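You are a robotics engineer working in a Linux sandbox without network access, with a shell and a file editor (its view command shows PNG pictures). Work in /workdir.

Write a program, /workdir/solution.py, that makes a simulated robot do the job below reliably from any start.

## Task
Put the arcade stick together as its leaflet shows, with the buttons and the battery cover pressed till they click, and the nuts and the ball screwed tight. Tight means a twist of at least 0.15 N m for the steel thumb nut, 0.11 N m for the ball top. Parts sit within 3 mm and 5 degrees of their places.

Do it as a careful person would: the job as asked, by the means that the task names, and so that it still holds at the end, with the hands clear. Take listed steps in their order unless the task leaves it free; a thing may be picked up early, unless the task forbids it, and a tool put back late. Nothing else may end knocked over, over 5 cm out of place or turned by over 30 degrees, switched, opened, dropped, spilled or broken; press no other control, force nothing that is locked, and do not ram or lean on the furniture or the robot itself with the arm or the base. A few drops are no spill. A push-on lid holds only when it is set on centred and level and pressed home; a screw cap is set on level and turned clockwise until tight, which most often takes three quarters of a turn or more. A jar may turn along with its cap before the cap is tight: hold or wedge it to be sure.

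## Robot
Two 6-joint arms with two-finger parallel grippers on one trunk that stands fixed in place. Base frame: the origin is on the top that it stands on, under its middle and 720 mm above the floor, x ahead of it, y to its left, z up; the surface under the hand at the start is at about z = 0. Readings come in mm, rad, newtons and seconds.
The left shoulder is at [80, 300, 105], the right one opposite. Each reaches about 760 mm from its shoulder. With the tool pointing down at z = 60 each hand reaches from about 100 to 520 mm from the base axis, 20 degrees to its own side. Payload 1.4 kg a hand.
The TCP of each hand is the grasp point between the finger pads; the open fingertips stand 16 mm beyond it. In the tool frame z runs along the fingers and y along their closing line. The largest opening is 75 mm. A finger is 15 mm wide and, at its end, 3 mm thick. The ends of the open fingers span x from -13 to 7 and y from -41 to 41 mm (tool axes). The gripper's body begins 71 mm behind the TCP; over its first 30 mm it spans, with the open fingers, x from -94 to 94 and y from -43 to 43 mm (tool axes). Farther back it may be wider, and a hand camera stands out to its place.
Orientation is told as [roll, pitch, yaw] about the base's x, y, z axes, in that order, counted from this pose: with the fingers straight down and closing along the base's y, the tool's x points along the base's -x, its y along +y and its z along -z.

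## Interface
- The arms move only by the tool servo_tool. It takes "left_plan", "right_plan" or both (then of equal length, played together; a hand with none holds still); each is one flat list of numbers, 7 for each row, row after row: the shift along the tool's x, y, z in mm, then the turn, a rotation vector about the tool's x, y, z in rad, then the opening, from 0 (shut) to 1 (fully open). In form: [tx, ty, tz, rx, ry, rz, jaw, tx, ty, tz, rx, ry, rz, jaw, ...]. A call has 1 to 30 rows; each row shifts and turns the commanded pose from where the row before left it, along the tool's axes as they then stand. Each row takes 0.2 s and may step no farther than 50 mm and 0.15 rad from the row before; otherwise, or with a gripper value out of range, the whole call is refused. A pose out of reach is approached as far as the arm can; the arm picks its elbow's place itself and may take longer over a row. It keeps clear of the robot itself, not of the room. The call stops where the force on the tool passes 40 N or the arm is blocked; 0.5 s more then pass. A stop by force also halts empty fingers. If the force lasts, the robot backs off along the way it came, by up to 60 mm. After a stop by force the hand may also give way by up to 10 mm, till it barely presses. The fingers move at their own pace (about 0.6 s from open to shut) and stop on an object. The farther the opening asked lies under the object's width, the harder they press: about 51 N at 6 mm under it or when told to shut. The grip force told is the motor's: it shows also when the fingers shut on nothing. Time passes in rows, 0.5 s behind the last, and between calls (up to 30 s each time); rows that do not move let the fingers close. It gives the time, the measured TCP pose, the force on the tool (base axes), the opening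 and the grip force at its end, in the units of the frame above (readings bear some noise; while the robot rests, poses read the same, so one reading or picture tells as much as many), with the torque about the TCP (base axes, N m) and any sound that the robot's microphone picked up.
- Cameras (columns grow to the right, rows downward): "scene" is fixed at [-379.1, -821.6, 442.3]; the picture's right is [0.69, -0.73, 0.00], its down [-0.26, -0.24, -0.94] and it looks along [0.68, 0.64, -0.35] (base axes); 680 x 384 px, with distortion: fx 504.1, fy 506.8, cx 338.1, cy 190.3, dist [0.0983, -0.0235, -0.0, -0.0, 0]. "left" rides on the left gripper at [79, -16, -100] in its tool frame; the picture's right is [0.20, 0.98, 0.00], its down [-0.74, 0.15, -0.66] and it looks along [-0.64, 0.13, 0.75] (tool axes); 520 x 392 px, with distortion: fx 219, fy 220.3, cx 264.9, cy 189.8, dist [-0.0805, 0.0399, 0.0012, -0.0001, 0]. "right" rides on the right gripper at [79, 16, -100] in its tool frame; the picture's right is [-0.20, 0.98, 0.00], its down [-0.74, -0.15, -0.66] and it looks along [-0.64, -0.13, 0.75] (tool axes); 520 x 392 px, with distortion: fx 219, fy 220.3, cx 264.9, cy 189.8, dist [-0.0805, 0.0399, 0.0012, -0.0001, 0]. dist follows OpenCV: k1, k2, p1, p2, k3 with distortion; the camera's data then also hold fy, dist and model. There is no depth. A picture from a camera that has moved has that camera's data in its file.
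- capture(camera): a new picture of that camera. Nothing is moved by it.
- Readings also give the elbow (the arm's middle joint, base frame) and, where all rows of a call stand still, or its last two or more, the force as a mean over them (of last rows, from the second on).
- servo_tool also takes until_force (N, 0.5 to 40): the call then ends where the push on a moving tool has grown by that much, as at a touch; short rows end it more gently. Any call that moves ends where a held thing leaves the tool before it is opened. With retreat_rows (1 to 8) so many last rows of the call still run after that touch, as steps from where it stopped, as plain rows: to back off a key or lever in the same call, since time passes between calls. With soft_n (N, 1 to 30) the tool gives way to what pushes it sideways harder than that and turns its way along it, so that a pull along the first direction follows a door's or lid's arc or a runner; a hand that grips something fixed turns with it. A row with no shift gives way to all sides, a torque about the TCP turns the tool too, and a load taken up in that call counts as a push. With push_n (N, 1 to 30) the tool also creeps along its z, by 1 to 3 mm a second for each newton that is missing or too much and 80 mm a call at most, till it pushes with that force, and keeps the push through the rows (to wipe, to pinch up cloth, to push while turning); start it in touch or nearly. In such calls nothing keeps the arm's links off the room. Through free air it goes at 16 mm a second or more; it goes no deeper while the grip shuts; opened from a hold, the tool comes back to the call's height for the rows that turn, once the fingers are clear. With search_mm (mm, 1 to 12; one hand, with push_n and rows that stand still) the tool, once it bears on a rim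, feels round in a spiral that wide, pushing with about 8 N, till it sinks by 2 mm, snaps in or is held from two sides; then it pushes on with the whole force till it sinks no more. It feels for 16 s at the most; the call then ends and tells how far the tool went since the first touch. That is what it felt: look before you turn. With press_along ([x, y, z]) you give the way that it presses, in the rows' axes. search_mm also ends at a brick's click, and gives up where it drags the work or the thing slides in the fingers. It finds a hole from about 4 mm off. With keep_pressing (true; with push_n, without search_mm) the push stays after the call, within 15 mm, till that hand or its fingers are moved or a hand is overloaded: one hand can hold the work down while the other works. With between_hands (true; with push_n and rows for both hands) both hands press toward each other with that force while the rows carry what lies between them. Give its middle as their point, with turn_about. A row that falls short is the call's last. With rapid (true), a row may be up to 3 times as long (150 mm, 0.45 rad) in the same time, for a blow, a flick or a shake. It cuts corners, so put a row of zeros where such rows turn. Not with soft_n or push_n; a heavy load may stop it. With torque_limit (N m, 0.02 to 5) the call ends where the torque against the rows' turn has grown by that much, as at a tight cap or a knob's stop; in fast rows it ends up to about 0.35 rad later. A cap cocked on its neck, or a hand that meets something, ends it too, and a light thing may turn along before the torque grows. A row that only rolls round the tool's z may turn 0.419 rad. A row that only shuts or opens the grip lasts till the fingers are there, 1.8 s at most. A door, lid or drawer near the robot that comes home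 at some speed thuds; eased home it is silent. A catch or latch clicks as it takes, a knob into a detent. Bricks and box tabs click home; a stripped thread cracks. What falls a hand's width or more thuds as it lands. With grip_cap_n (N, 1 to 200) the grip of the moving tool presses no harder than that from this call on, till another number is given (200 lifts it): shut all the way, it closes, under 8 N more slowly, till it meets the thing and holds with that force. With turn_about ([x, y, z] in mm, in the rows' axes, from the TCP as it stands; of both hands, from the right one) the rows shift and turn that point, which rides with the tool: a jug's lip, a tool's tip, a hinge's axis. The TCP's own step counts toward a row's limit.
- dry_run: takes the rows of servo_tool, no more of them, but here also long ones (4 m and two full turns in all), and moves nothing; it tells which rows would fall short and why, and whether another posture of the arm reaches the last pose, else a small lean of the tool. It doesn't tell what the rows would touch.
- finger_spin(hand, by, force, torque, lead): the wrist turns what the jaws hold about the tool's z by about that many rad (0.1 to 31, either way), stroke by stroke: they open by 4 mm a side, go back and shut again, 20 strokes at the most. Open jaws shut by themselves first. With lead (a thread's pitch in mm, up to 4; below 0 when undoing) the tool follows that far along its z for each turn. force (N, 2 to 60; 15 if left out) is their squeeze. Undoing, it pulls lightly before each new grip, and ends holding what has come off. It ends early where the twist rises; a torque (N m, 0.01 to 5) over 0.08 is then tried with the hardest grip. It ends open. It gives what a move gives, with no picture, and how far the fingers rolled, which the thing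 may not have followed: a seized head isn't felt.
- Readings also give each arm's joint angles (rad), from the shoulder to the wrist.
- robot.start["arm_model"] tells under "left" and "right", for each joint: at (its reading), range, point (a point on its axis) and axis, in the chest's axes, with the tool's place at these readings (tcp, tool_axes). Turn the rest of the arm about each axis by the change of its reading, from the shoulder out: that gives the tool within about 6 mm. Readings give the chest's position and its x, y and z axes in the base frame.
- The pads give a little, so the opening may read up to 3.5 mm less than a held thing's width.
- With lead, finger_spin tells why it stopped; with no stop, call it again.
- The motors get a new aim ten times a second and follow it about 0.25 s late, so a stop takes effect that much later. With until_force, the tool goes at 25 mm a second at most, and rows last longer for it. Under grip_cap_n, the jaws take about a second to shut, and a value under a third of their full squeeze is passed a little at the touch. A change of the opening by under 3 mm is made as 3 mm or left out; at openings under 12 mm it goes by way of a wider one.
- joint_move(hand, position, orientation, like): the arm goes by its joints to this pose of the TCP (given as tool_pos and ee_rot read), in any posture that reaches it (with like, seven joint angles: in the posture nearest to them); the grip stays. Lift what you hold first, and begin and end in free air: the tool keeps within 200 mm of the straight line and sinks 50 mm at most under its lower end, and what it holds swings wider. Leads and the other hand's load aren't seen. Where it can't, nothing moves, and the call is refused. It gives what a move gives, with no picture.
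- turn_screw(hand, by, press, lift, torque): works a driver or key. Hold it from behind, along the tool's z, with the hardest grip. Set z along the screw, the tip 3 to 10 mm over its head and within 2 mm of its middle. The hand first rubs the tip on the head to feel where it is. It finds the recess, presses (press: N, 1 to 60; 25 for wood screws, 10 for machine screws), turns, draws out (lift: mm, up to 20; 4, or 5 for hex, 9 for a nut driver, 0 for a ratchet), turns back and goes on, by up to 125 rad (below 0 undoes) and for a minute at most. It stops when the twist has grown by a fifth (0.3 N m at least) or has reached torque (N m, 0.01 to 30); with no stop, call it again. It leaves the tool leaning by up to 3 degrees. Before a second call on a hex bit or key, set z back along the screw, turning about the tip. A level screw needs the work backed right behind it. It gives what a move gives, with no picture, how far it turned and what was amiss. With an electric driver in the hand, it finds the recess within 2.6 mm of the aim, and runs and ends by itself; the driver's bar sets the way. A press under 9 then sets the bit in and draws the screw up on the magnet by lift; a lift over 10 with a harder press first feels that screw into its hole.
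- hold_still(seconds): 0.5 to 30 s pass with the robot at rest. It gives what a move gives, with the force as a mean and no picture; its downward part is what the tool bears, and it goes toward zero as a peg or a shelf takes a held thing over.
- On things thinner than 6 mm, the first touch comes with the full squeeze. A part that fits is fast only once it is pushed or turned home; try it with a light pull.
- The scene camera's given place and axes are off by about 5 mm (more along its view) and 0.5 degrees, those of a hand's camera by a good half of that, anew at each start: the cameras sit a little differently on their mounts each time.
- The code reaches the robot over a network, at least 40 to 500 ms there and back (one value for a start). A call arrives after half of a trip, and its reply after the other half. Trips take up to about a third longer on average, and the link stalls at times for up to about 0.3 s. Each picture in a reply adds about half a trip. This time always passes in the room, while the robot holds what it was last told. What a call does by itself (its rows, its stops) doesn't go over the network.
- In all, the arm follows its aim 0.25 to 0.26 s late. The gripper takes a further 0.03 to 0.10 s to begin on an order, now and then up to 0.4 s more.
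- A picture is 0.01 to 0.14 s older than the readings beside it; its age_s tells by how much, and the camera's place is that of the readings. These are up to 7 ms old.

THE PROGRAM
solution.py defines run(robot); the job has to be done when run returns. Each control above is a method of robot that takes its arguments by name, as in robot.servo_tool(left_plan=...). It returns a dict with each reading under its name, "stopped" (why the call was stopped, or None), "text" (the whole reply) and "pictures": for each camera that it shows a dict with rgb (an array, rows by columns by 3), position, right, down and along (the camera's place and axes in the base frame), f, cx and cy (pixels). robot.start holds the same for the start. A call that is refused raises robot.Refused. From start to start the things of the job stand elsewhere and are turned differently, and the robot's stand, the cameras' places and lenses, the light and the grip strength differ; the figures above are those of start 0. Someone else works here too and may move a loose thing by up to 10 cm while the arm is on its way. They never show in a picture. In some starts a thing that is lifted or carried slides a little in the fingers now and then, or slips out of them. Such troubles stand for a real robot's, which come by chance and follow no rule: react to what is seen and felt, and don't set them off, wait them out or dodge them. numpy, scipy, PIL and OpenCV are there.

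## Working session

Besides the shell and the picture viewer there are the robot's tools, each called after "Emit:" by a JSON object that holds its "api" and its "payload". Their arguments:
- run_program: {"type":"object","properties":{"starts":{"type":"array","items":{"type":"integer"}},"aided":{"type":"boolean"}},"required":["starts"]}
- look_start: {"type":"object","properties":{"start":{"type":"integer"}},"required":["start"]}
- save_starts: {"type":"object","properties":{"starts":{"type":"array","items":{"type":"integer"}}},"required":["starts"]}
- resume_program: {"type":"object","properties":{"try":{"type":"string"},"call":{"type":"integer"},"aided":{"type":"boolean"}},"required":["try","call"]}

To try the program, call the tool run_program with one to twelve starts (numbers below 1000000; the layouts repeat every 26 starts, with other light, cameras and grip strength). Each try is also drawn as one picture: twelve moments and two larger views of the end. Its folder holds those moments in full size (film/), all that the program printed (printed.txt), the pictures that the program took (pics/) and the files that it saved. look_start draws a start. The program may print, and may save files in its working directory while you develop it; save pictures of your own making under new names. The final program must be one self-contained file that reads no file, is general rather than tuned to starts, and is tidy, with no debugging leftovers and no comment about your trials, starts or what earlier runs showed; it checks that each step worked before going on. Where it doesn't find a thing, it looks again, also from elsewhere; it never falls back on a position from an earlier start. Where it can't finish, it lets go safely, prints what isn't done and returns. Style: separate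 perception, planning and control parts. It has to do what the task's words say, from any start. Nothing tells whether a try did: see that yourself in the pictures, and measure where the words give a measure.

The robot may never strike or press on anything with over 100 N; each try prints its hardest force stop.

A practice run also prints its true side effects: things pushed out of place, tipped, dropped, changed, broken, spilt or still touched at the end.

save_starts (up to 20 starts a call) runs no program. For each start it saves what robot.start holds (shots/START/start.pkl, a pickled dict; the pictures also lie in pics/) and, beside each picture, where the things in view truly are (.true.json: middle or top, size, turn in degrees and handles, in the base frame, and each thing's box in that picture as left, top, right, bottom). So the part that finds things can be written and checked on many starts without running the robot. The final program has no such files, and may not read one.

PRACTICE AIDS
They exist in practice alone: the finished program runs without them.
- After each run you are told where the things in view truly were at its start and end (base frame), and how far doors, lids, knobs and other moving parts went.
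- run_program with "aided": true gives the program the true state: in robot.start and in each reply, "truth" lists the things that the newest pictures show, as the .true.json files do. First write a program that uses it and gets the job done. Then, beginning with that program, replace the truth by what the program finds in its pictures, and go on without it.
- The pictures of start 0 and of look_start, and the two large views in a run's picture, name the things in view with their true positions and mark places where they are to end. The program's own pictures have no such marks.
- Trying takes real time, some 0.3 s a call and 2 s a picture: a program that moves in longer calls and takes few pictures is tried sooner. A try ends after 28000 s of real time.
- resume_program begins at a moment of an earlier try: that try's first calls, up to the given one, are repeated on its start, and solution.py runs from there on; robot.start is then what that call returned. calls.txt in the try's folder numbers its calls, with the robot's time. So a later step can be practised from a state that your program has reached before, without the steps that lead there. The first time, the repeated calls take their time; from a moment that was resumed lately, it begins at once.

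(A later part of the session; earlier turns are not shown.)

Emit:
{"api": "run_program", "payload": {"starts": [27,29,31,32,33,35,36,37,38,42,44,50], "aided": true}}

```text
start 27: the program ran to its end; ended at 1299 s after 786 calls; force stops 0; side effects: none; picture: runs/035_start27/film.png
truly, at the start (base frame, mm): arcade stick case middle [298.0, -205.0, 32.0], turned -92.0 degrees; joystick unit middle [438.0, -155.0, 38.0], turned 0.0 degrees; dust washer middle [144.0, -14.0, 6.0], turned -67.0 degrees; battery pack middle [116.0, -416.0, 17.0], turned -75.0 degrees; battery cover middle [164.0, -283.0, 7.0], turned -82.0 degrees; white arcade button middle [197.0, -517.0, 14.0], turned -61.0 degrees; white arcade button middle [337.0, -528.0, 14.0], turned -105.0 degrees; red arcade button middle [285.0, -394.0, 14.0], turned -76.0 degrees; yellow arcade button middle [337.0, -447.0, 14.0], turned -88.0 degrees; green arcade button middle [352.0, -382.0, 14.0], turned -90.0 degrees; blue arcade button middle [222.0, -437.0, 14.0], turned -116.0 degrees; orange arcade button middle [430.0, -356.0, 14.0], turned -60.0 degrees; purple arcade button middle [389.0, -436.0, 14.0], turned -93.0 degrees; steel thumb nut middle [425.0, 43.0, 5.0], turned -82.0 degrees; yellow mister bottle middle [142.0, -642.0, 46.0], turned -99.0 degrees; orange mister bottle middle [214.0, -692.0, 46.0], turned -81.0 degrees
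truly, at the end (base frame, mm): arcade stick case middle [298.0, -205.0, 32.0], turned -92.0 degrees; joystick unit middle [293.0, -118.0, 62.0], turned 88.0 degrees; shaft sleeve middle [294.0, -118.0, 71.0], turned -122.0 degrees; dust washer middle [295.0, -119.0, 60.0], turned -145.0 degrees; battery pack middle [358.0, -193.0, 39.0], turned 88.0 degrees; battery cover middle [167.0, -228.0, 7.0], turned -82.0 degrees; white arcade button middle [357.0, -313.0, 45.0], turned -10.0 degrees; white arcade button middle [359.0, -269.0, 45.0], turned -62.0 degrees; red arcade button middle [300.0, -209.0, 45.0], turned -33.0 degrees; yellow arcade button middle [306.0, -257.0, 45.0], turned -60.0 degrees; green arcade button middle [302.0, -305.0, 45.0], turned -92.0 degrees; blue arcade button middle [246.0, -203.0, 45.0], turned -59.0 degrees; orange arcade button middle [252.0, -251.0, 45.0], turned -2.0 degrees; purple arcade button middle [249.0, -299.0, 45.0], turned -65.0 degrees; steel thumb nut middle [249.0, -115.0, 58.0], turned -129.0 degrees; steel thumb nut middle [337.0, -118.0, 58.0], turned -125.0 degrees
Trying again: the hand finds no way to a place.
Trying again: the hand finds no way to a place.
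Trying again: the hand finds no way to a place.
Trying again: the hand finds no way to a place.
Trying again: the hand finds no way to a place.
Trying again: the hand finds no way to a place.
GAVEUP the battery cover could not be set in
The arcade stick is put together.
clock 1299.0 calls 786

start 29: the program ran to its end; ended at 1204 s after 721 calls; force stops 0; side effects: none; picture: runs/035_start29/film.png
truly, at the start (base frame, mm): arcade stick case middle [272.0, -206.0, 32.0], turned -99.0 degrees; joystick unit middle [440.0, -150.0, 38.0], turned 1.0 degrees; shaft sleeve middle [224.0, -13.0, 17.0], turned -78.0 degrees; dust washer middle [107.0, -83.0, 6.0], turned -61.0 degrees; battery pack middle [132.0, -405.0, 17.0], turned -74.0 degrees; battery cover middle [213.0, -453.0, 7.0], turned -104.0 degrees; white arcade button middle [288.0, -505.0, 14.0], turned -122.0 degrees; white arcade button middle [443.0, -414.0, 14.0], turned -52.0 degrees; red arcade button middle [288.0, -392.0, 14.0], turned -95.0 degrees; yellow arcade button middle [360.0, -451.0, 14.0], turned -94.0 degrees; green arcade button middle [359.0, -388.0, 14.0], turned -89.0 degrees; blue arcade button middle [297.0, -447.0, 14.0], turned -105.0 degrees; orange arcade button middle [427.0, -332.0, 14.0], turned -104.0 degrees; purple arcade button middle [450.0, -476.0, 14.0], turned -81.0 degrees; steel thumb nut middle [231.0, 62.0, 5.0], turned -112.0 degrees; steel thumb nut middle [289.0, 62.0, 5.0], turned -74.0 degrees
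truly, at the end (base frame, mm): arcade stick case middle [272.0, -206.0, 32.0], turned -99.0 degrees; joystick unit middle [277.0, -118.0, 62.0], turned 81.0 degrees; shaft sleeve middle [277.0, -119.0, 71.0], turned -88.0 degrees; dust washer middle [276.0, -120.0, 60.0], turned -100.0 degrees; battery cover middle [332.0, -201.0, 53.0], turned 81.0 degrees; white arcade button middle [317.0, -320.0, 45.0], turned -86.0 degrees; white arcade button middle [324.0, -277.0, 45.0], turned -1.0 degrees; red arcade button middle [273.0, -210.0, 45.0], turned -74.0 degrees; yellow arcade button middle [273.0, -259.0, 45.0], turned -73.0 degrees; green arcade button middle [264.0, -306.0, 45.0], turned -68.0 degrees; blue arcade button middle [220.0, -198.0, 45.0], turned -24.0 degrees; orange arcade button middle [221.0, -246.0, 45.0], turned -8.0 degrees; purple arcade button middle [211.0, -293.0, 45.0], turned -75.0 degrees; steel thumb nut middle [321.0, -125.0, 58.0], turned 175.0 degrees; steel thumb nut middle [234.0, -111.0, 58.0], turned -174.0 degrees; ball top middle [277.0, -118.0, 106.0], turned -85.0 degrees
The arcade stick is put together.
clock 1204.0 calls 721

start 31: the program ran to its end; ended at 1395 s after 741 calls; force stops 0; side effects: none; picture: runs/035_start31/film.png
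truly, at the start (base frame, mm): arcade stick case middle [240.0, -211.0, 32.0], turned -87.0 degrees; joystick unit middle [408.0, -177.0, 38.0], turned -1.0 degrees; shaft sleeve middle [330.0, -31.0, 17.0], turned -55.0 degrees; dust washer middle [150.0, -12.0, 6.0], turned -74.0 degrees; battery pack middle [119.0, -457.0, 17.0], turned -69.0 degrees; battery cover middle [221.0, -454.0, 7.0], turned -98.0 degrees; white arcade button middle [278.0, -508.0, 14.0], turned -74.0 degrees; white arcade button middle [371.0, -534.0, 14.0], turned -92.0 degrees; red arcade button middle [399.0, -334.0, 14.0], turned -122.0 degrees; yellow arcade button middle [336.0, -468.0, 14.0], turned -89.0 degrees; green arcade button middle [340.0, -402.0, 14.0], turned -85.0 degrees; blue arcade button middle [283.0, -422.0, 14.0], turned -93.0 degrees; orange arcade button middle [430.0, -401.0, 14.0], turned -109.0 degrees; purple arcade button middle [457.0, -488.0, 14.0], turned -127.0 degrees; steel thumb nut middle [238.0, 43.0, 5.0], turned -73.0 degrees; steel thumb nut middle [341.0, 55.0, 5.0], turned -117.0 degrees
truly, at the end (base frame, mm): arcade stick case middle [240.0, -211.0, 32.0], turned -87.0 degrees; joystick unit middle [227.0, -123.0, 62.0], turned 92.0 degrees; shaft sleeve middle [227.0, -122.0, 71.0], turned -69.0 degrees; dust washer middle [228.0, -122.0, 60.0], turned -101.0 degrees; battery cover middle [298.0, -194.0, 53.0], turned 93.0 degrees; white arcade button middle [308.0, -313.0, 45.0], turned -27.0 degrees; white arcade button middle [306.0, -269.0, 45.0], turned -60.0 degrees; red arcade button middle [242.0, -215.0, 45.0], turned -104.0 degrees; yellow arcade button middle [253.0, -262.0, 45.0], turned -57.0 degrees; green arcade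 button middle [253.0, -310.0, 45.0], turned -67.0 degrees; blue arcade button middle [188.0, -213.0, 45.0], turned -60.0 degrees; orange arcade button middle [199.0, -261.0, 45.0], turned -75.0 degrees; purple arcade button middle [199.0, -309.0, 45.0], turned -140.0 degrees; steel thumb nut middle [183.0, -126.0, 58.0], turned -158.0 degrees; steel thumb nut middle [271.0, -121.0, 58.0], turned -147.0 degrees; ball top middle [227.0, -123.0, 106.0], turned -71.0 degrees
The arcade stick is put together.
clock 1394.9 calls 741

start 32: the program ran to its end; ended at 1315 s after 679 calls; force stops 0; side effects: none; picture: runs/035_start32/film.png
truly, at the start (base frame, mm): arcade stick case middle [239.0, -211.0, 32.0], turned -91.0 degrees; joystick unit middle [412.0, -201.0, 38.0], turned -7.0 degrees; shaft sleeve middle [404.0, -86.0, 17.0], turned -97.0 degrees; battery pack middle [137.0, -497.0, 17.0], turned -68.0 degrees; battery cover middle [196.0, -407.0, 7.0], turned -100.0 degrees; white arcade button middle [250.0, -515.0, 14.0], turned -104.0 degrees; white arcade button middle [421.0, -479.0, 14.0], turned -101.0 degrees; red arcade button middle [292.0, -394.0, 14.0], turned -95.0 degrees; yellow arcade button middle [357.0, -460.0, 14.0], turned -83.0 degrees; green arcade button middle [447.0, -319.0, 14.0], turned -96.0 degrees; blue arcade button middle [358.0, -388.0, 14.0], turned -111.0 degrees; orange arcade button middle [424.0, -372.0, 14.0], turned -83.0 degrees; purple arcade button middle [474.0, -458.0, 14.0], turned -101.0 degrees; steel thumb nut middle [267.0, 84.0, 5.0], turned -112.0 degrees; steel thumb nut middle [415.0, 55.0, 5.0], turned -72.0 degrees; ball top middle [393.0, -32.0, 16.0], turned -86.0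 degrees
truly, at the end (base frame, mm): arcade stick case middle [239.0, -211.0, 32.0], turned -91.0 degrees; joystick unit middle [233.0, -123.0, 62.0], turned 89.0 degrees; shaft sleeve middle [233.0, -123.0, 71.0], turned -98.0 degrees; dust washer middle [234.0, -123.0, 60.0], turned -143.0 degrees; battery cover middle [298.0, -198.0, 53.0], turned 89.0 degrees; white arcade button middle [300.0, -274.0, 45.0], turned -61.0 degrees; white arcade button middle [299.0, -318.0, 45.0], turned -57.0 degrees; red arcade button middle [241.0, -215.0, 45.0], turned -66.0 degrees; yellow arcade button middle [248.0, -263.0, 45.0], turned -54.0 degrees; green arcade button middle [244.0, -311.0, 45.0], turned -23.0 degrees; blue arcade button middle [187.0, -210.0, 45.0], turned -83.0 degrees; orange arcade button middle [194.0, -258.0, 45.0], turned -39.0 degrees; purple arcade button middle [191.0, -306.0, 45.0], turned -117.0 degrees; steel thumb nut middle [189.0, -122.0, 58.0], turned -112.0 degrees; steel thumb nut middle [277.0, -124.0, 58.0], turned 91.0 degrees; ball top middle [233.0, -123.0, 106.0], turned -88.0 degrees
The arcade stick is put together.
clock 1315.0 calls 679

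start 33: the program ran to its end; ended at 1171 s after 654 calls; force stops 0; side effects: none; picture: runs/035_start33/film.png
truly, at the start (base frame, mm): arcade stick case middle [296.0, -213.0, 32.0], turned -95.0 degrees; joystick unit middle [467.0, -208.0, 38.0], turned 20.0 degrees; shaft sleeve middle [421.0, 0.0, 17.0], turned -91.0 degrees; dust washer middle [217.0, -23.0, 6.0], turned -94.0 degrees; battery pack middle [197.0, -503.0, 17.0], turned -63.0 degrees; battery cover middle [264.0, -426.0, 7.0], turned -91.0 degrees; white arcade button middle [499.0, -491.0, 14.0], turned -79.0 degrees; white arcade button middle [360.0, -533.0, 14.0], turned -99.0 degrees; red arcade button middle [317.0, -388.0, 14.0], turned -90.0 degrees; yellow arcade button middle [400.0, -463.0, 14.0], turned -87.0 degrees; green arcade button middle [449.0, -329.0, 14.0], turned -68.0 degrees; blue arcade button middle [322.0, -443.0, 14.0], turned -73.0 degrees; orange arcade button middle [437.0, -395.0, 14.0], turned -81.0 degrees; purple arcade button middle [379.0, -411.0, 14.0], turned -81.0 degrees; steel thumb nut middle [288.0, 60.0, 5.0], turned -89.0 degrees; steel thumb nut middle [478.0, 6.0, 5.0], turned -65.0 degrees
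truly, at the end (base frame, mm): arcade stick case middle [295.0, -213.0, 32.0], turned -95.0 degrees; joystick unit middle [294.0, -125.0, 62.0], turned 85.0 degrees; shaft sleeve middle [295.0, -126.0, 71.0], turned -7.0 degrees; dust washer middle [295.0, -126.0, 60.0], turned -115.0 degrees; battery cover middle [355.0, -204.0, 53.0], turned 85.0 degrees; white arcade button middle [349.0, -324.0, 45.0], turned -55.0 degrees; white arcade button middle [353.0, -280.0, 45.0], turned -43.0 degrees; red arcade button middle [297.0, -217.0, 45.0], turned -81.0 degrees; yellow arcade button middle [301.0, -265.0, 45.0], turned -63.0 degrees; green arcade button middle [295.0, -313.0, 45.0], turned -74.0 degrees; blue arcade button middle [244.0, -208.0, 45.0], turned -34.0 degrees; orange arcade button middle [247.0, -257.0, 45.0], turned -72.0 degrees; purple arcade button middle [241.0, -305.0, 45.0], turned -72.0 degrees; steel thumb nut middle [251.0, -121.0, 58.0], turned 175.0 degrees; steel thumb nut middle [339.0, -128.0, 58.0], turned -103.0 degrees; ball top middle [491.0, -82.0, 16.0], turned -82.0 degrees
Trying again: the hand finds no way to a place.
Trying again: the hand finds no way to a place.
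Trying again: the hand finds no way to a place.
Trying again: the hand finds no way to a place.
Trying again: the hand finds no way to a place.
Trying again: the hand finds no way to a place.
GAVEUP the ball top could not be set in
The arcade stick is put together.
clock 1170.8 calls 654

start 35: the program ran to its end; ended at 1350 s after 799 calls; force stops 0; side effects: none; picture: runs/035_start35/film.png
truly, at the start (base frame, mm): arcade stick case middle [258.0, -207.0, 32.0], turned -95.0 degrees; joystick unit middle [406.0, -216.0, 38.0], turned 6.0 degrees; shaft sleeve middle [323.0, -4.0, 17.0], turned -53.0 degrees; dust washer middle [234.0, 26.0, 6.0], turned -74.0 degrees; battery pack middle [181.0, -513.0, 17.0], turned -91.0 degrees; battery cover middle [225.0, -423.0, 7.0], turned -83.0 degrees; white arcade button middle [292.0, -527.0, 14.0], turned -105.0 degrees; white arcade button middle [461.0, -524.0, 14.0], turned -65.0 degrees; red arcade button middle [297.0, -400.0, 14.0], turned -87.0 degrees; yellow arcade button middle [357.0, -463.0, 14.0], turned -99.0 degrees; green arcade button middle [421.0, -337.0, 14.0], turned -83.0 degrees; blue arcade button middle [293.0, -458.0, 14.0], turned -113.0 degrees; orange arcade button middle [355.0, -392.0, 14.0], turned -87.0 degrees; purple arcade button middle [466.0, -453.0, 14.0], turned -106.0 degrees; steel thumb nut middle [389.0, -32.0, 5.0], turned -120.0 degrees; steel thumb nut middle [432.0, 46.0, 5.0], turned -112.0 degrees
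truly, at the end (base frame, mm): arcade stick case middle [258.0, -207.0, 32.0], turned -95.0 degrees; joystick unit middle [257.0, -118.0, 62.0], turned 84.0 degrees; dust washer middle [258.0, -118.0, 60.0], turned -94.0 degrees; battery cover middle [318.0, -197.0, 53.0], turned 85.0 degrees; white arcade button middle [312.0, -317.0, 45.0], turned -65.0 degrees; white arcade button middle [316.0, -273.0, 45.0], turned 79.0 degrees; red arcade button middle [260.0, -211.0, 45.0], turned -47.0 degrees; yellow arcade button middle [264.0, -259.0, 45.0], turned -74.0 degrees; green arcade button middle [258.0, -307.0, 45.0], turned -44.0 degrees; blue arcade button middle [206.0, -202.0, 45.0], turned -28.0 degrees; orange arcade button middle [210.0, -251.0, 45.0], turned -77.0 degrees; purple arcade button middle [204.0, -299.0, 45.0], turned -126.0 degrees; steel thumb nut middle [301.0, -122.0, 58.0], turned 157.0 degrees; steel thumb nut middle [213.0, -115.0, 58.0], turned 46.0 degrees; ball top middle [257.0, -118.0, 106.0], turned -56.0 degrees; cover plate middle [408.0, 350.0, 7.0], turned -90.0 degrees
Trying again: the green button does not go in.
The arcade stick is put together.
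clock 1350.3 calls 799

start 36: the program ran to its end; ended at 541 s after 344 calls; force stops 0; side effects: none; picture: runs/035_start36/film.png
truly, at the start (base frame, mm): arcade stick case middle [336.0, -203.0, 32.0], turned -91.0 degrees; joystick unit middle [472.0, -136.0, 38.0], turned 3.0 degrees; shaft sleeve middle [333.0, -11.0, 17.0], turned -64.0 degrees; dust washer middle [196.0, -34.0, 6.0], turned -60.0 degrees; battery pack middle [243.0, -500.0, 17.0], turned -100.0 degrees; battery cover middle [179.0, -365.0, 7.0], turned -74.0 degrees; white arcade button middle [331.0, -518.0, 14.0], turned -94.0 degrees; white arcade button middle [535.0, -456.0, 14.0], turned -72.0 degrees; red arcade button middle [342.0, -378.0, 14.0], turned -80.0 degrees; yellow arcade button middle [394.0, -464.0, 14.0], turned -88.0 degrees; green arcade button middle [409.0, -391.0, 14.0], turned -97.0 degrees; blue arcade button middle [309.0, -452.0, 14.0], turned -85.0 degrees; orange arcade button middle [499.0, -297.0, 14.0], turned -87.0 degrees; purple arcade button middle [495.0, -388.0, 14.0], turned -97.0 degrees; steel thumb nut middle [408.0, -11.0, 5.0], turned -101.0 degrees; steel thumb nut middle [362.0, 31.0, 5.0], turned -78.0 degrees
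truly, at the end (base frame, mm): arcade stick case middle [336.0, -203.0, 32.0], turned -91.0 degrees; joystick unit middle [444.0, -83.0, 38.0], turned 4.0 degrees; shaft sleeve middle [333.0, -11.0, 17.0], turned -64.0 degrees; dust washer middle [196.0, -34.0, 6.0], turned -60.0 degrees; battery cover middle [395.0, -189.0, 53.0], turned 89.0 degrees; white arcade button middle [397.0, -309.0, 45.0], turned -50.0 degrees; white arcade button middle [398.0, -265.0, 45.0], turned 152.0 degrees; red arcade button middle [338.0, -207.0, 45.0], turned -67.0 degrees; yellow arcade button middle [345.0, -255.0, 45.0], turned -60.0 degrees; green arcade button middle [343.0, -303.0, 45.0], turned -83.0 degrees; blue arcade button middle [284.0, -202.0, 45.0], turned -42.0 degrees; orange arcade button middle [291.0, -250.0, 45.0], turned 2.0 degrees; purple arcade button middle [289.0, -298.0, 45.0], turned 172.0 degrees; steel thumb nut middle [408.0, -11.0, 5.0], turned -101.0 degrees; steel thumb nut middle [362.0, 31.0, 5.0], turned -78.0 degrees; ball top middle [456.0, 12.0, 16.0], turned -85.0 degrees
Trying again: the joystick unit slipped out of the fingers.
Trying again: no joystick unit stands on the table.
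Trying again: the arm was stopped (out of reach).
Trying again: the arm was stopped (out of reach).
Trying again: the arm was stopped (out of reach).
Trying again: the arm was stopped (out of reach).
GAVEUP the joystick unit could not be set in
Stopped: the joystick unit could not be set in. Not done: joystick unit, thumb nut, thumb nut, shaft sleeve, dust washer, ball top.
clock 540.6 calls 344

start 37: the program ran to its end; ended at 1140 s after 710 calls; force stops 0; side effects: none; picture: runs/035_start37/film.png
truly, at the start (base frame, mm): arcade stick case middle [317.0, -202.0, 32.0], turned -99.0 degrees; joystick unit middle [472.0, -154.0, 38.0], turned 1.0 degrees; shaft sleeve middle [315.0, -18.0, 17.0], turned -93.0 degrees; dust washer middle [396.0, 26.0, 6.0], turned -68.0 degrees; battery pack middle [210.0, -448.0, 17.0], turned -81.0 degrees; battery cover middle [264.0, -402.0, 7.0], turned -90.0 degrees; white arcade button middle [349.0, -470.0, 14.0], turned -94.0 degrees; white arcade button middle [473.0, -513.0, 14.0], turned -66.0 degrees; red arcade button middle [324.0, -395.0, 14.0], turned -95.0 degrees; yellow arcade button middle [277.0, -498.0, 14.0], turned -69.0 degrees; green arcade button middle [474.0, -293.0, 14.0], turned -94.0 degrees; blue arcade button middle [389.0, -406.0, 14.0], turned -81.0 degrees; orange arcade button middle [450.0, -382.0, 14.0], turned -88.0 degrees; purple arcade button middle [473.0, -458.0, 14.0], turned -98.0 degrees; steel thumb nut middle [325.0, 72.0, 5.0], turned -123.0 degrees; steel thumb nut middle [490.0, -57.0, 5.0], turned -116.0 degrees
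truly, at the end (base frame, mm): arcade stick case middle [317.0, -202.0, 32.0], turned -99.0 degrees; joystick unit middle [322.0, -114.0, 62.0], turned 81.0 degrees; dust washer middle [322.0, -116.0, 60.0], turned -72.0 degrees; battery cover middle [377.0, -197.0, 53.0], turned 81.0 degrees; white arcade button middle [363.0, -316.0, 45.0], turned -50.0 degrees; white arcade button middle [370.0, -273.0, 45.0], turned -30.0 degrees; red arcade button middle [318.0, -206.0, 45.0], turned -74.0 degrees; yellow arcade button middle [319.0, -255.0, 45.0], turned -33.0 degrees; green arcade button middle [309.0, -302.0, 45.0], turned -88.0 degrees; blue arcade button middle [265.0, -194.0, 45.0], turned -59.0 degrees; orange arcade button middle [266.0, -243.0, 45.0], turned -82.0 degrees; purple arcade button middle [257.0, -290.0, 45.0], turned -77.0 degrees; steel thumb nut middle [279.0, -107.0, 58.0], turned -143.0 degrees; steel thumb nut middle [366.0, -120.0, 58.0], turned -124.0 degrees; ball top middle [322.0, -114.0, 106.0], turned 17.0 degrees; switchboard base middle [353.0, 350.0, 37.0], turned -90.0 degrees
The arcade stick is put together.
clock 1139.5 calls 710

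start 38: the program ran to its end; ended at 1177 s after 809 calls; force stops 0; side effects: none; picture: runs/035_start38/film.png
truly, at the start (base frame, mm): arcade stick case middle [275.0, -202.0, 32.0], turned -95.0 degrees; joystick unit middle [418.0, -188.0, 38.0], turned -2.0 degrees; shaft sleeve middle [421.0, -104.0, 17.0], turned -81.0 degrees; dust washer middle [234.0, -14.0, 6.0], turned -105.0 degrees; battery pack middle [125.0, -371.0, 17.0], turned -103.0 degrees; battery cover middle [207.0, -424.0, 7.0], turned -82.0 degrees; white arcade button middle [367.0, -405.0, 14.0], turned -100.0 degrees; white arcade button middle [358.0, -536.0, 14.0], turned -95.0 degrees; red arcade button middle [269.0, -392.0, 14.0], turned -70.0 degrees; yellow arcade button middle [350.0, -463.0, 14.0], turned -87.0 degrees; green arcade button middle [438.0, -306.0, 14.0], turned -102.0 degrees; blue arcade button middle [264.0, -492.0, 14.0], turned -99.0 degrees; orange arcade button middle [449.0, -387.0, 14.0], turned -85.0 degrees; purple arcade button middle [496.0, -460.0, 14.0], turned -70.0 degrees; steel thumb nut middle [289.0, 31.0, 5.0], turned -100.0 degrees; steel thumb nut middle [354.0, 6.0, 5.0], turned -119.0 degrees
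truly, at the end (base frame, mm): arcade stick case middle [275.0, -202.0, 32.0], turned -95.0 degrees; joystick unit middle [273.0, -115.0, 62.0], turned 85.0 degrees; shaft sleeve middle [274.0, -115.0, 71.0], turned -41.0 degrees; dust washer middle [275.0, -115.0, 60.0], turned -125.0 degrees; battery cover middle [335.0, -193.0, 53.0], turned 85.0 degrees; white arcade button middle [333.0, -269.0, 45.0], turned -74.0 degrees; white arcade button middle [329.0, -313.0, 45.0], turned -68.0 degrees; red arcade button middle [277.0, -206.0, 45.0], turned -44.0 degrees; yellow arcade button middle [281.0, -255.0, 45.0], turned -61.0 degrees; green arcade button middle [275.0, -303.0, 45.0], turned -106.0 degrees; blue arcade button middle [223.0, -198.0, 45.0], turned -43.0 degrees; orange arcade button middle [227.0, -246.0, 45.0], turned -29.0 degrees; purple arcade button middle [221.0, -294.0, 45.0], turned -74.0 degrees; steel thumb nut middle [230.0, -110.0, 58.0], turned 170.0 degrees; steel thumb nut middle [318.0, -117.0, 58.0], turned 146.0 degrees; ball top middle [273.0, -115.0, 106.0], turned -56.0 degrees
The arcade stick is put together.
clock 1176.8 calls 809

start 42: the program ran to its end; ended at 1177 s after 770 calls; force stops 0; side effects: none; picture: runs/035_start42/film.png
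truly, at the start (base frame, mm): arcade stick case middle [305.0, -206.0, 32.0], turned -85.0 degrees; joystick unit middle [492.0, -185.0, 38.0], turned -1.0 degrees; shaft sleeve middle [319.0, -4.0, 17.0], turned -101.0 degrees; dust washer middle [212.0, -14.0, 6.0], turned -102.0 degrees; battery pack middle [147.0, -399.0, 17.0], turned -71.0 degrees; battery cover middle [263.0, -411.0, 7.0], turned -69.0 degrees; white arcade button middle [474.0, -509.0, 14.0], turned -94.0 degrees; white arcade button middle [367.0, -526.0, 14.0], turned -72.0 degrees; red arcade button middle [331.0, -393.0, 14.0], turned -82.0 degrees; yellow arcade button middle [389.0, -457.0, 14.0], turned -86.0 degrees; green arcade button middle [401.0, -390.0, 14.0], turned -108.0 degrees; blue arcade button middle [308.0, -485.0, 14.0], turned -85.0 degrees; orange arcade button middle [456.0, -282.0, 14.0], turned -81.0 degrees; purple arcade button middle [477.0, -427.0, 14.0], turned -54.0 degrees; steel thumb nut middle [282.0, 42.0, 5.0], turned -67.0 degrees; steel thumb nut middle [468.0, -91.0, 5.0], turned -113.0 degrees
truly, at the end (base frame, mm): arcade stick case middle [304.0, -206.0, 32.0], turned -85.0 degrees; joystick unit middle [289.0, -119.0, 62.0], turned 93.0 degrees; shaft sleeve middle [288.0, -119.0, 71.0], turned -112.0 degrees; dust washer middle [288.0, -120.0, 60.0], turned -112.0 degrees; battery cover middle [362.0, -187.0, 53.0], turned 95.0 degrees; white arcade button middle [376.0, -306.0, 45.0], turned -59.0 degrees; white arcade button middle [372.0, -262.0, 45.0], turned -39.0 degrees; red arcade button middle [307.0, -209.0, 45.0], turned -47.0 degrees; yellow arcade button middle [319.0, -257.0, 45.0], turned -52.0 degrees; green arcade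 button middle [321.0, -305.0, 45.0], turned -89.0 degrees; blue arcade button middle [253.0, -210.0, 45.0], turned -36.0 degrees; orange arcade button middle [265.0, -257.0, 45.0], turned -16.0 degrees; purple arcade button middle [266.0, -305.0, 45.0], turned -34.0 degrees; steel thumb nut middle [333.0, -115.0, 58.0], turned -151.0 degrees; steel thumb nut middle [245.0, -122.0, 58.0], turned -134.0 degrees; ball top middle [289.0, -119.0, 106.0], turned 116.0 degrees
The arcade stick is put together.
clock 1177.5 calls 770

start 44: the program ran to its end; ended at 1355 s after 1007 calls; force stops 0; side effects: none; picture: runs/035_start44/film.png
truly, at the start (base frame, mm): arcade stick case middle [269.0, -215.0, 32.0], turned -93.0 degrees; joystick unit middle [423.0, -147.0, 38.0], turned 0.0 degrees; shaft sleeve middle [223.0, -39.0, 17.0], turned -111.0 degrees; dust washer middle [111.0, -31.0, 6.0], turned -53.0 degrees; battery pack middle [126.0, -398.0, 17.0], turned -58.0 degrees; battery cover middle [216.0, -426.0, 7.0], turned -109.0 degrees; white arcade button middle [301.0, -515.0, 14.0], turned -83.0 degrees; white arcade button middle [400.0, -489.0, 14.0], turned -118.0 degrees; red arcade button middle [281.0, -395.0, 14.0], turned -74.0 degrees; yellow arcade button middle [344.0, -458.0, 14.0], turned -83.0 degrees; green arcade button middle [439.0, -273.0, 14.0], turned -120.0 degrees; blue arcade button middle [279.0, -465.0, 14.0], turned -86.0 degrees; orange arcade button middle [391.0, -394.0, 14.0], turned -113.0 degrees; purple arcade button middle [483.0, -467.0, 14.0], turned -111.0 degrees; steel thumb nut middle [334.0, 45.0, 5.0], turned -93.0 degrees; yellow mister bottle middle [142.0, -642.0, 46.0],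 turned -99.0 degrees
truly, at the end (base frame, mm): arcade stick case middle [269.0, -215.0, 32.0], turned -93.0 degrees; joystick unit middle [266.0, -127.0, 62.0], turned 86.0 degrees; dust washer middle [267.0, -126.0, 60.0], turned -87.0 degrees; battery cover middle [329.0, -204.0, 53.0], turned 87.0 degrees; white arcade button middle [329.0, -280.0, 45.0], turned -56.0 degrees; white arcade button middle [326.0, -324.0, 45.0], turned -91.0 degrees; red arcade button middle [271.0, -219.0, 45.0], turned -32.0 degrees; yellow arcade button middle [276.0, -268.0, 45.0], turned -56.0 degrees; green arcade button middle [272.0, -315.0, 45.0], turned -79.0 degrees; orange arcade button middle [223.0, -261.0, 45.0], turned -116.0 degrees; purple arcade button middle [218.0, -308.0, 45.0], turned -119.0 degrees; steel thumb nut middle [310.0, -129.0, 58.0], turned -133.0 degrees; cover plate middle [408.0, 350.0, 7.0], turned -90.0 degrees; switchboard base middle [303.0, 350.0, 37.0], turned -90.0 degrees; red indicator module middle [398.0, 145.0, 19.0], turned -90.0 degrees; rocker module middle [318.0, 145.0, 19.0], turned -90.0 degrees
Trying again: the green button does not go in.
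The arcade stick is put together.
clock 1355.1 calls 1007

start 50: the program ran to its end; ended at 1180 s after 770 calls; force stops 0; side effects: none; picture: runs/035_start50/film.png
truly, at the start (base frame, mm): arcade stick case middle [336.0, -145.0, 32.0], turned -93.0 degrees; joystick unit middle [481.0, -113.0, 38.0], turned 0.0 degrees; shaft sleeve middle [494.0, 6.0, 17.0], turned -106.0 degrees; battery pack middle [191.0, -464.0, 17.0], turned -101.0 degrees; battery cover middle [274.0, -386.0, 7.0], turned -86.0 degrees; white arcade button middle [278.0, -479.0, 14.0], turned -79.0 degrees; white arcade button middle [330.0, -490.0, 14.0], turned -91.0 degrees; red arcade button middle [343.0, -335.0, 14.0], turned -95.0 degrees; yellow arcade button middle [402.0, -397.0, 14.0], turned -82.0 degrees; green arcade button middle [473.0, -232.0, 14.0], turned -120.0 degrees; blue arcade button middle [329.0, -406.0, 14.0], turned -91.0 degrees; orange arcade button middle [482.0, -323.0, 14.0], turned -64.0 degrees; purple arcade button middle [500.0, -407.0, 14.0], turned -94.0 degrees; steel thumb nut middle [221.0, 107.0, 5.0], turned -68.0 degrees; ball top middle [449.0, 67.0, 16.0], turned -60.0 degrees; rocker module middle [368.0, 195.0, 19.0], turned -90.0 degrees
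truly, at the end (base frame, mm): arcade stick case middle [336.0, -145.0, 32.0], turned -93.0 degrees; joystick unit middle [333.0, -56.0, 62.0], turned 86.0 degrees; shaft sleeve middle [333.0, -57.0, 71.0], turned 28.0 degrees; dust washer middle [332.0, -58.0, 60.0], turned -82.0 degrees; battery cover middle [396.0, -134.0, 53.0], turned 87.0 degrees; white arcade button middle [396.0, -210.0, 45.0], turned -37.0 degrees; white arcade button middle [393.0, -254.0, 45.0], turned -49.0 degrees; red arcade button middle [338.0, -149.0, 45.0], turned -74.0 degrees; yellow arcade button middle [343.0, -197.0, 45.0], turned -70.0 degrees; green arcade button middle [339.0, -245.0, 45.0], turned -108.0 degrees; blue arcade button middle [284.0, -142.0, 45.0], turned -65.0 degrees; orange arcade button middle [290.0, -190.0, 45.0], turned -22.0 degrees; purple arcade button middle [285.0, -238.0, 45.0], turned 38.0 degrees; steel thumb nut middle [377.0, -59.0, 58.0], turned -125.0 degrees; steel thumb nut middle [289.0, -54.0, 58.0], turned -142.0 degrees; ball top middle [333.0, -56.0, 106.0], turned 72.0 degrees
The arcade stick is put together.
clock 1180.2 calls 770
```

```bash
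cd /workdir && ls && wc -l src/*.py && python dev/sm.py 035
```

```text
dev
pics
runs
shots
solution.py
src
start0
tmp
   25 src/00_head.py
  183 src/10_geometry.py
  141 src/20_kit.py
  174 src/30_outline.py
  162 src/32_calibration.py
  142 src/34_finder.py
  167 src/36_scene.py
  217 src/40_planner.py
  101 src/50_arm.py
  118 src/55_hand.py
  232 src/60_job.py
 1662 total
035_start27 end t 1299 survey ['15 / 16']
   0 battery pack   r-4 l-16 c30 g0.98 set(0.4 0.4) in1 [-1.2 -0.4 -9.7] |1x NEW battery pack [ 102. -421.] 1.00;
   1 battery cover  r109 l-16 c-2 PLANS4 |1x GAVEUP the battery cover could not be set in |3x DRAG [ 152. -288.] [ 0. 70.] roll -48 tilt |57x may_pass False #73 r 95 50.0 |4x NEW battery cover [516. -47.] 0.68; |2x LOST battery cover; |16x TROUBLE the hand finds no way to a place
   2 white button   r-3 l-0 c36 PLANS4 g1.00 set(0.2 0.0) in1 [ 0.1 0.2 -10.8] snap F12.9 z-17.9 |1x NEW white button [ 253. -498.] 1.00; LOST |1x LOST white button; white button d [-0.1 -0
   4 green button   r17 l-0 c16 g1.00 set(0.9 0.0) in1 [ -0.2 -0.1 -10.4] snap F12.6 z-17.2 |1x LOST battery cover; green button d [-0.1 -
   11 thumb nut     r5 l-0 c30 g0.34 set(0.8 0.9) in1 [-0.3 0.4 12. ] turns6.1 strokes 19 stops 1 Mz 0.51 |1x SLID [-1.49 -0.34 14.68] axis [0.7 0.2] 0.
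035_start29 end t 1204 survey ['16 / 16']
   4 green button   r0 l-0 c23 g0.70 set(0.4 -0.0) in1 [ 0.1 -0.3 -10.4] snap F13.8 z-17.5 |1x SLID [ 0.17 -0.43 35.56] axis [ 0.1 -0.1] 
035_start31 end t 1395 survey ['15 / 16']
   0 battery pack   r-1 l-0 c44 g1.00 set(0.7 0.7) in1 [ 0.5 0.9 -7.3] |1x NEW battery pack [ 121. -459.] 0.96;
   3 white button   r1 l-0 c46 PLANS4 g1.00 set(0.1 0.1) in1 [-0.8 -0.1 -8.8] snap F14. z-16.5 |1x NEW white button [ 211. -455.] 1.00; LOST |1x LOST white button;
   6 red button     r6 l-0 c19 g0.70 set(0.9 -0.1) in1 [-0.2 -0.3 -9.6] snap F13.5 z-17.4 |1x SLID [ 0.14 -0.13 35.9 ] axis [-0.1 -0.2] 
035_start32 end t 1315 survey ['16 / 16']
035_start33 end t 1171 survey ['16 / 16']
   2 white button   r3 l-0 c38 PLANS7 g1.00 set(0.8 -0.1) in1 [-0.5 0.5 -6.6] snap F13. z-17.9 |2x NEW white button [ 260. -525.] 0.96; LOST |2x LOST white button; white button d [-2.1 -0
   6 red button     r22 l-0 c13 PLANS3 g0.93 set(0.8 -0.5) in1 [-0.5 0.1 -9.3] snap F14.3 z-17.5
   12 thumb nut     r-6 l16 c18 PLANS10 g0.93 set(0.9 -0.1) in1 [ 0.4 -1. 12.4] turns6.0 strokes 11 stops 1 Mz 0.39 |4x NEW ball top [467. -94.] 0.66; LOST thumb |3x LOST thumb nut; LOST shaft sleeve; LOST ba
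   15 ball top      |1x GAVEUP the ball top could not be set in |13x TROUBLE the hand finds no way to a place
035_start35 end t 1350 survey ['16 / 16']
   1 battery cover  r-47 l-0 c21 g0.95 set(0.5 0.3) inFAIL2 [-0.1 -1.3 7.9] set(1.1 -0.7) inFAIL2 [0.5 0.6 8.2] set(0.7 0.5) in1 [ 1. -1. 3.4] snap F17.7 z-1.6
   4 green button   r-39 l-0 c25 g0.78 set(0.7 -0.6) inFAIL1 [-1.2 -0.2 -2.3] set(0.3 -0.5) inFAIL1 [ 0.2 -0.5 -2.4] set(0.6 -0.0) inFAIL1 [ 0.7 0.8 -2.1] set(0.4 1.0) inFAIL2 [-0.5 -1.4 -2.4] set(0.1 -0.9) inFAIL1 [ 1.3 2.6 -2.1] set(0.7 0.7) inFAIL1 [-0.4 1.3 -2.1] set(0.2 0.7) inFAIL2 [-1. -0.5 -2.5] set(0.5 0.7) inFAIL2 [ 1.4 -0.3 -2.7] set(0.3 0.1) inFAIL1 [ 1.5 2.3 -2.3] set(0.3 0.0) inFAIL2 [-1.2 -1.9 -3. ] set(0.8 0.6) inFAIL2 [ 1.1 0.7 -2.5] set(0.2 1.3) inFAIL2 [ 0.4 -3.1 -3.5] set(0.3 -0.2) inFAIL2 [-1.2 0.4 -2.7] set(0.2 0.2) inFAIL2 [ 0.9 -1.5 -3.5] set(0.4 -0.3) in1 [ 0.2 -0.1 -9.6] snap F11.6 z-19.1 |2x SLID [ 5.13 -0.06 34.3 ] axis [-9.  -0.3]  |1x TROUBLE the green button does not go in
035_start36 end t 541 survey ['16 / 16']
   10 joystick unit r4 l40 c92 PLANS6 g0.97 |1x GAVEUP the joystick unit could not be set in |1x NEW joystick unit [256. 239.] 0.70; |7x TROUBLE the joystick unit slipped out of the  |4x short by 36.0 mm and 0.122 rad)'] |1x left the tool; the commanded pose is now the measur
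035_start37 end t 1140 survey ['16 / 16']
   2 white button   r-4 l16 c15 g0.55 set(0.4 -0.2) in1 [-1.4 1.4 -9. ] snap F16.1 z-18.2 |1x SLID [ 9.61 -0.56 35.02] axis [-14.5  -0.5
   3 white button   r-7 l-0 c19 PLANS4 g1.00 set(0.6 -1.0) in1 [-0.3 -0.4 -9.6] snap F8.5 z-16. |1x NEW white button [ 369. -537.] 0.96; LOST |1x LOST white button;
035_start38 end t 1177 survey ['16 / 16']
   0 battery pack   r-55 l-0 c38 PLANS4 g0.98 g1.00 set(0.3 1.1) in1 [ 0.2 -0.1 -10.2] |1x SETDOWN [ 145.4 -486.7    0. ] yaw 60.1 tilt  |25x may_pass False #39 r 89 42.0 |1x SLID [-1.23 -0.29 40.55] axis [ 2.3 -0.1] 
   1 battery cover  r-44 l-0 c18 g0.97 set(0.6 -0.0) inFAIL1 [-2.6 0.2 10.9] set(0.4 0.4) inFAIL1 [-1.3 1. 10.8] set(0.6 0.7) in1 [1.9 0.4 2.9] snap F21.9 z-0.9 |1x SLID [-0.38  0.22 13.72] axis [-2.7 -0.2] 
035_start42 end t 1178 survey ['16 / 16']
   1 battery cover  r-42 l-0 c24 g0.94 set(0.5 0.8) inFAIL1 [-0.1 -0.8 8.1] set(0.6 -0.5) inFAIL2 [-2.1 -1.3 7.8] set(1.8 0.8) in1 [ 1.4 -0.3 5.5] snap F23.5 z0.9 |3x SLID [ 0.87  0.18 18.81] axis [-0.1  0.1] 
   15 ball top      r-113 l-16 c23 g0.66 set(0.8 1.1) in1 [ 0.2 -0.4 49.3] turns3.0 strokes 5 stops 1 Mz 0.72 |1x SLID [-1.48  0.03 16.13] axis [15.8 -0.1] 
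035_start44 end t 1355 survey ['15 / 16']
   0 battery pack   r-46 l-0 c35 PLANS4 g1.00 g0.99 set(0.3 -1.3) in1 [ 0.3 -0.2 -8.9] |1x SETDOWN [ 120.4 -512.4    0. ] yaw 60.1 tilt  |11x may_pass False #42 r 127 42.0
   1 battery cover  r-67 l-0 c26 g0.90 set(0.3 0.0) inFAIL2 [ 0.7 -2.1 7.5] set(0.8 0.0) inFAIL2 [0.9 0.4 7.6] set(1.9 1.1) in1 [ 1.5 -0.2 1.1] snap F15. z-2.7
   4 green button   r-49 l-0 c24 g0.79 set(0.7 0.6) inFAIL1 [ 1.1 0.4 -1.6] set(0.7 -1.7) inFAIL1 [-1. 0.9 -1.4] set(1.0 -0.4) inFAIL1 [ 0.7 0.8 -1.8] set(0.3 0.4) inFAIL1 [-0.1 0.1 -1.8] set(0.6 -0.1) inFAIL1 [ 0.9 0.7 -2.1] set(0.8 0.6) inFAIL1 [ 1.4 -0.1 -2.1] set(0.7 -0.7) inFAIL1 [ 0.2 1.9 -1.9] set(0.6 0.8) inFAIL1 [ 1.2 -1.1 -2.3] set(0.7 -0.5) inFAIL1 [4.5 1. 0.2] set(0.6 0.3) inFAIL1 [-2. 0.1 -2.2] set(0.7 0.8) inFAIL1 [-0.5 2.6 -1.6] set(0.6 1.2) inFAIL2 [ 0.2 -2.6 -2.9] set(0.7 -0.3) inFAIL2 [-1.6 0.9 -2.1] set(0.5 -1.2) inFAIL2 [ 1.4 -1. -2.6] set(0.7 -0.9) in1 [-0.1 0.6 -9.1] snap F15. z-19.5 |2x SLID [ 2.63 -0.04 33.92] axis [-7.7 -0.4]  |1x TROUBLE the green button does not go in
   7 purple button  r-4 l-0 c18 PLANS5 g0.93 set(0.5 0.6) in1 [ 0.3 0.4 -9.1] snap F14. z-16.9 |1x NEW purple button [ 388. -458.] 1.00; LOS |1x LOST purple button;
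   13 shaft sleeve  r-0 l-0 c17 g0.78 set(0.1 0.4) in1 [-0.7 0.6 38.8] |1x NEW dust washer [ 96. -32.] 1.00; shaft s
035_start50 end t 1180 survey ['16 / 16']
   6 red button     r5 l-0 c21 PLANS4 g0.98 set(1.0 -0.6) in1 [-1.3 -1. -8.9] snap F12.4 z-16.9 |1x NEW red button [ 421. -331.] 0.97; LOST r |1x LOST red button;
   15 ball top      r122 l-16 c41 g0.87 set(0.7 -1.8) in1 [-1.6 -1.3 49.7] turns3.0 strokes 12 stops 1 Mz 0.61 |1x SLID [ 1.09 -0.07 18.83] axis [12.2  0.3] 
```

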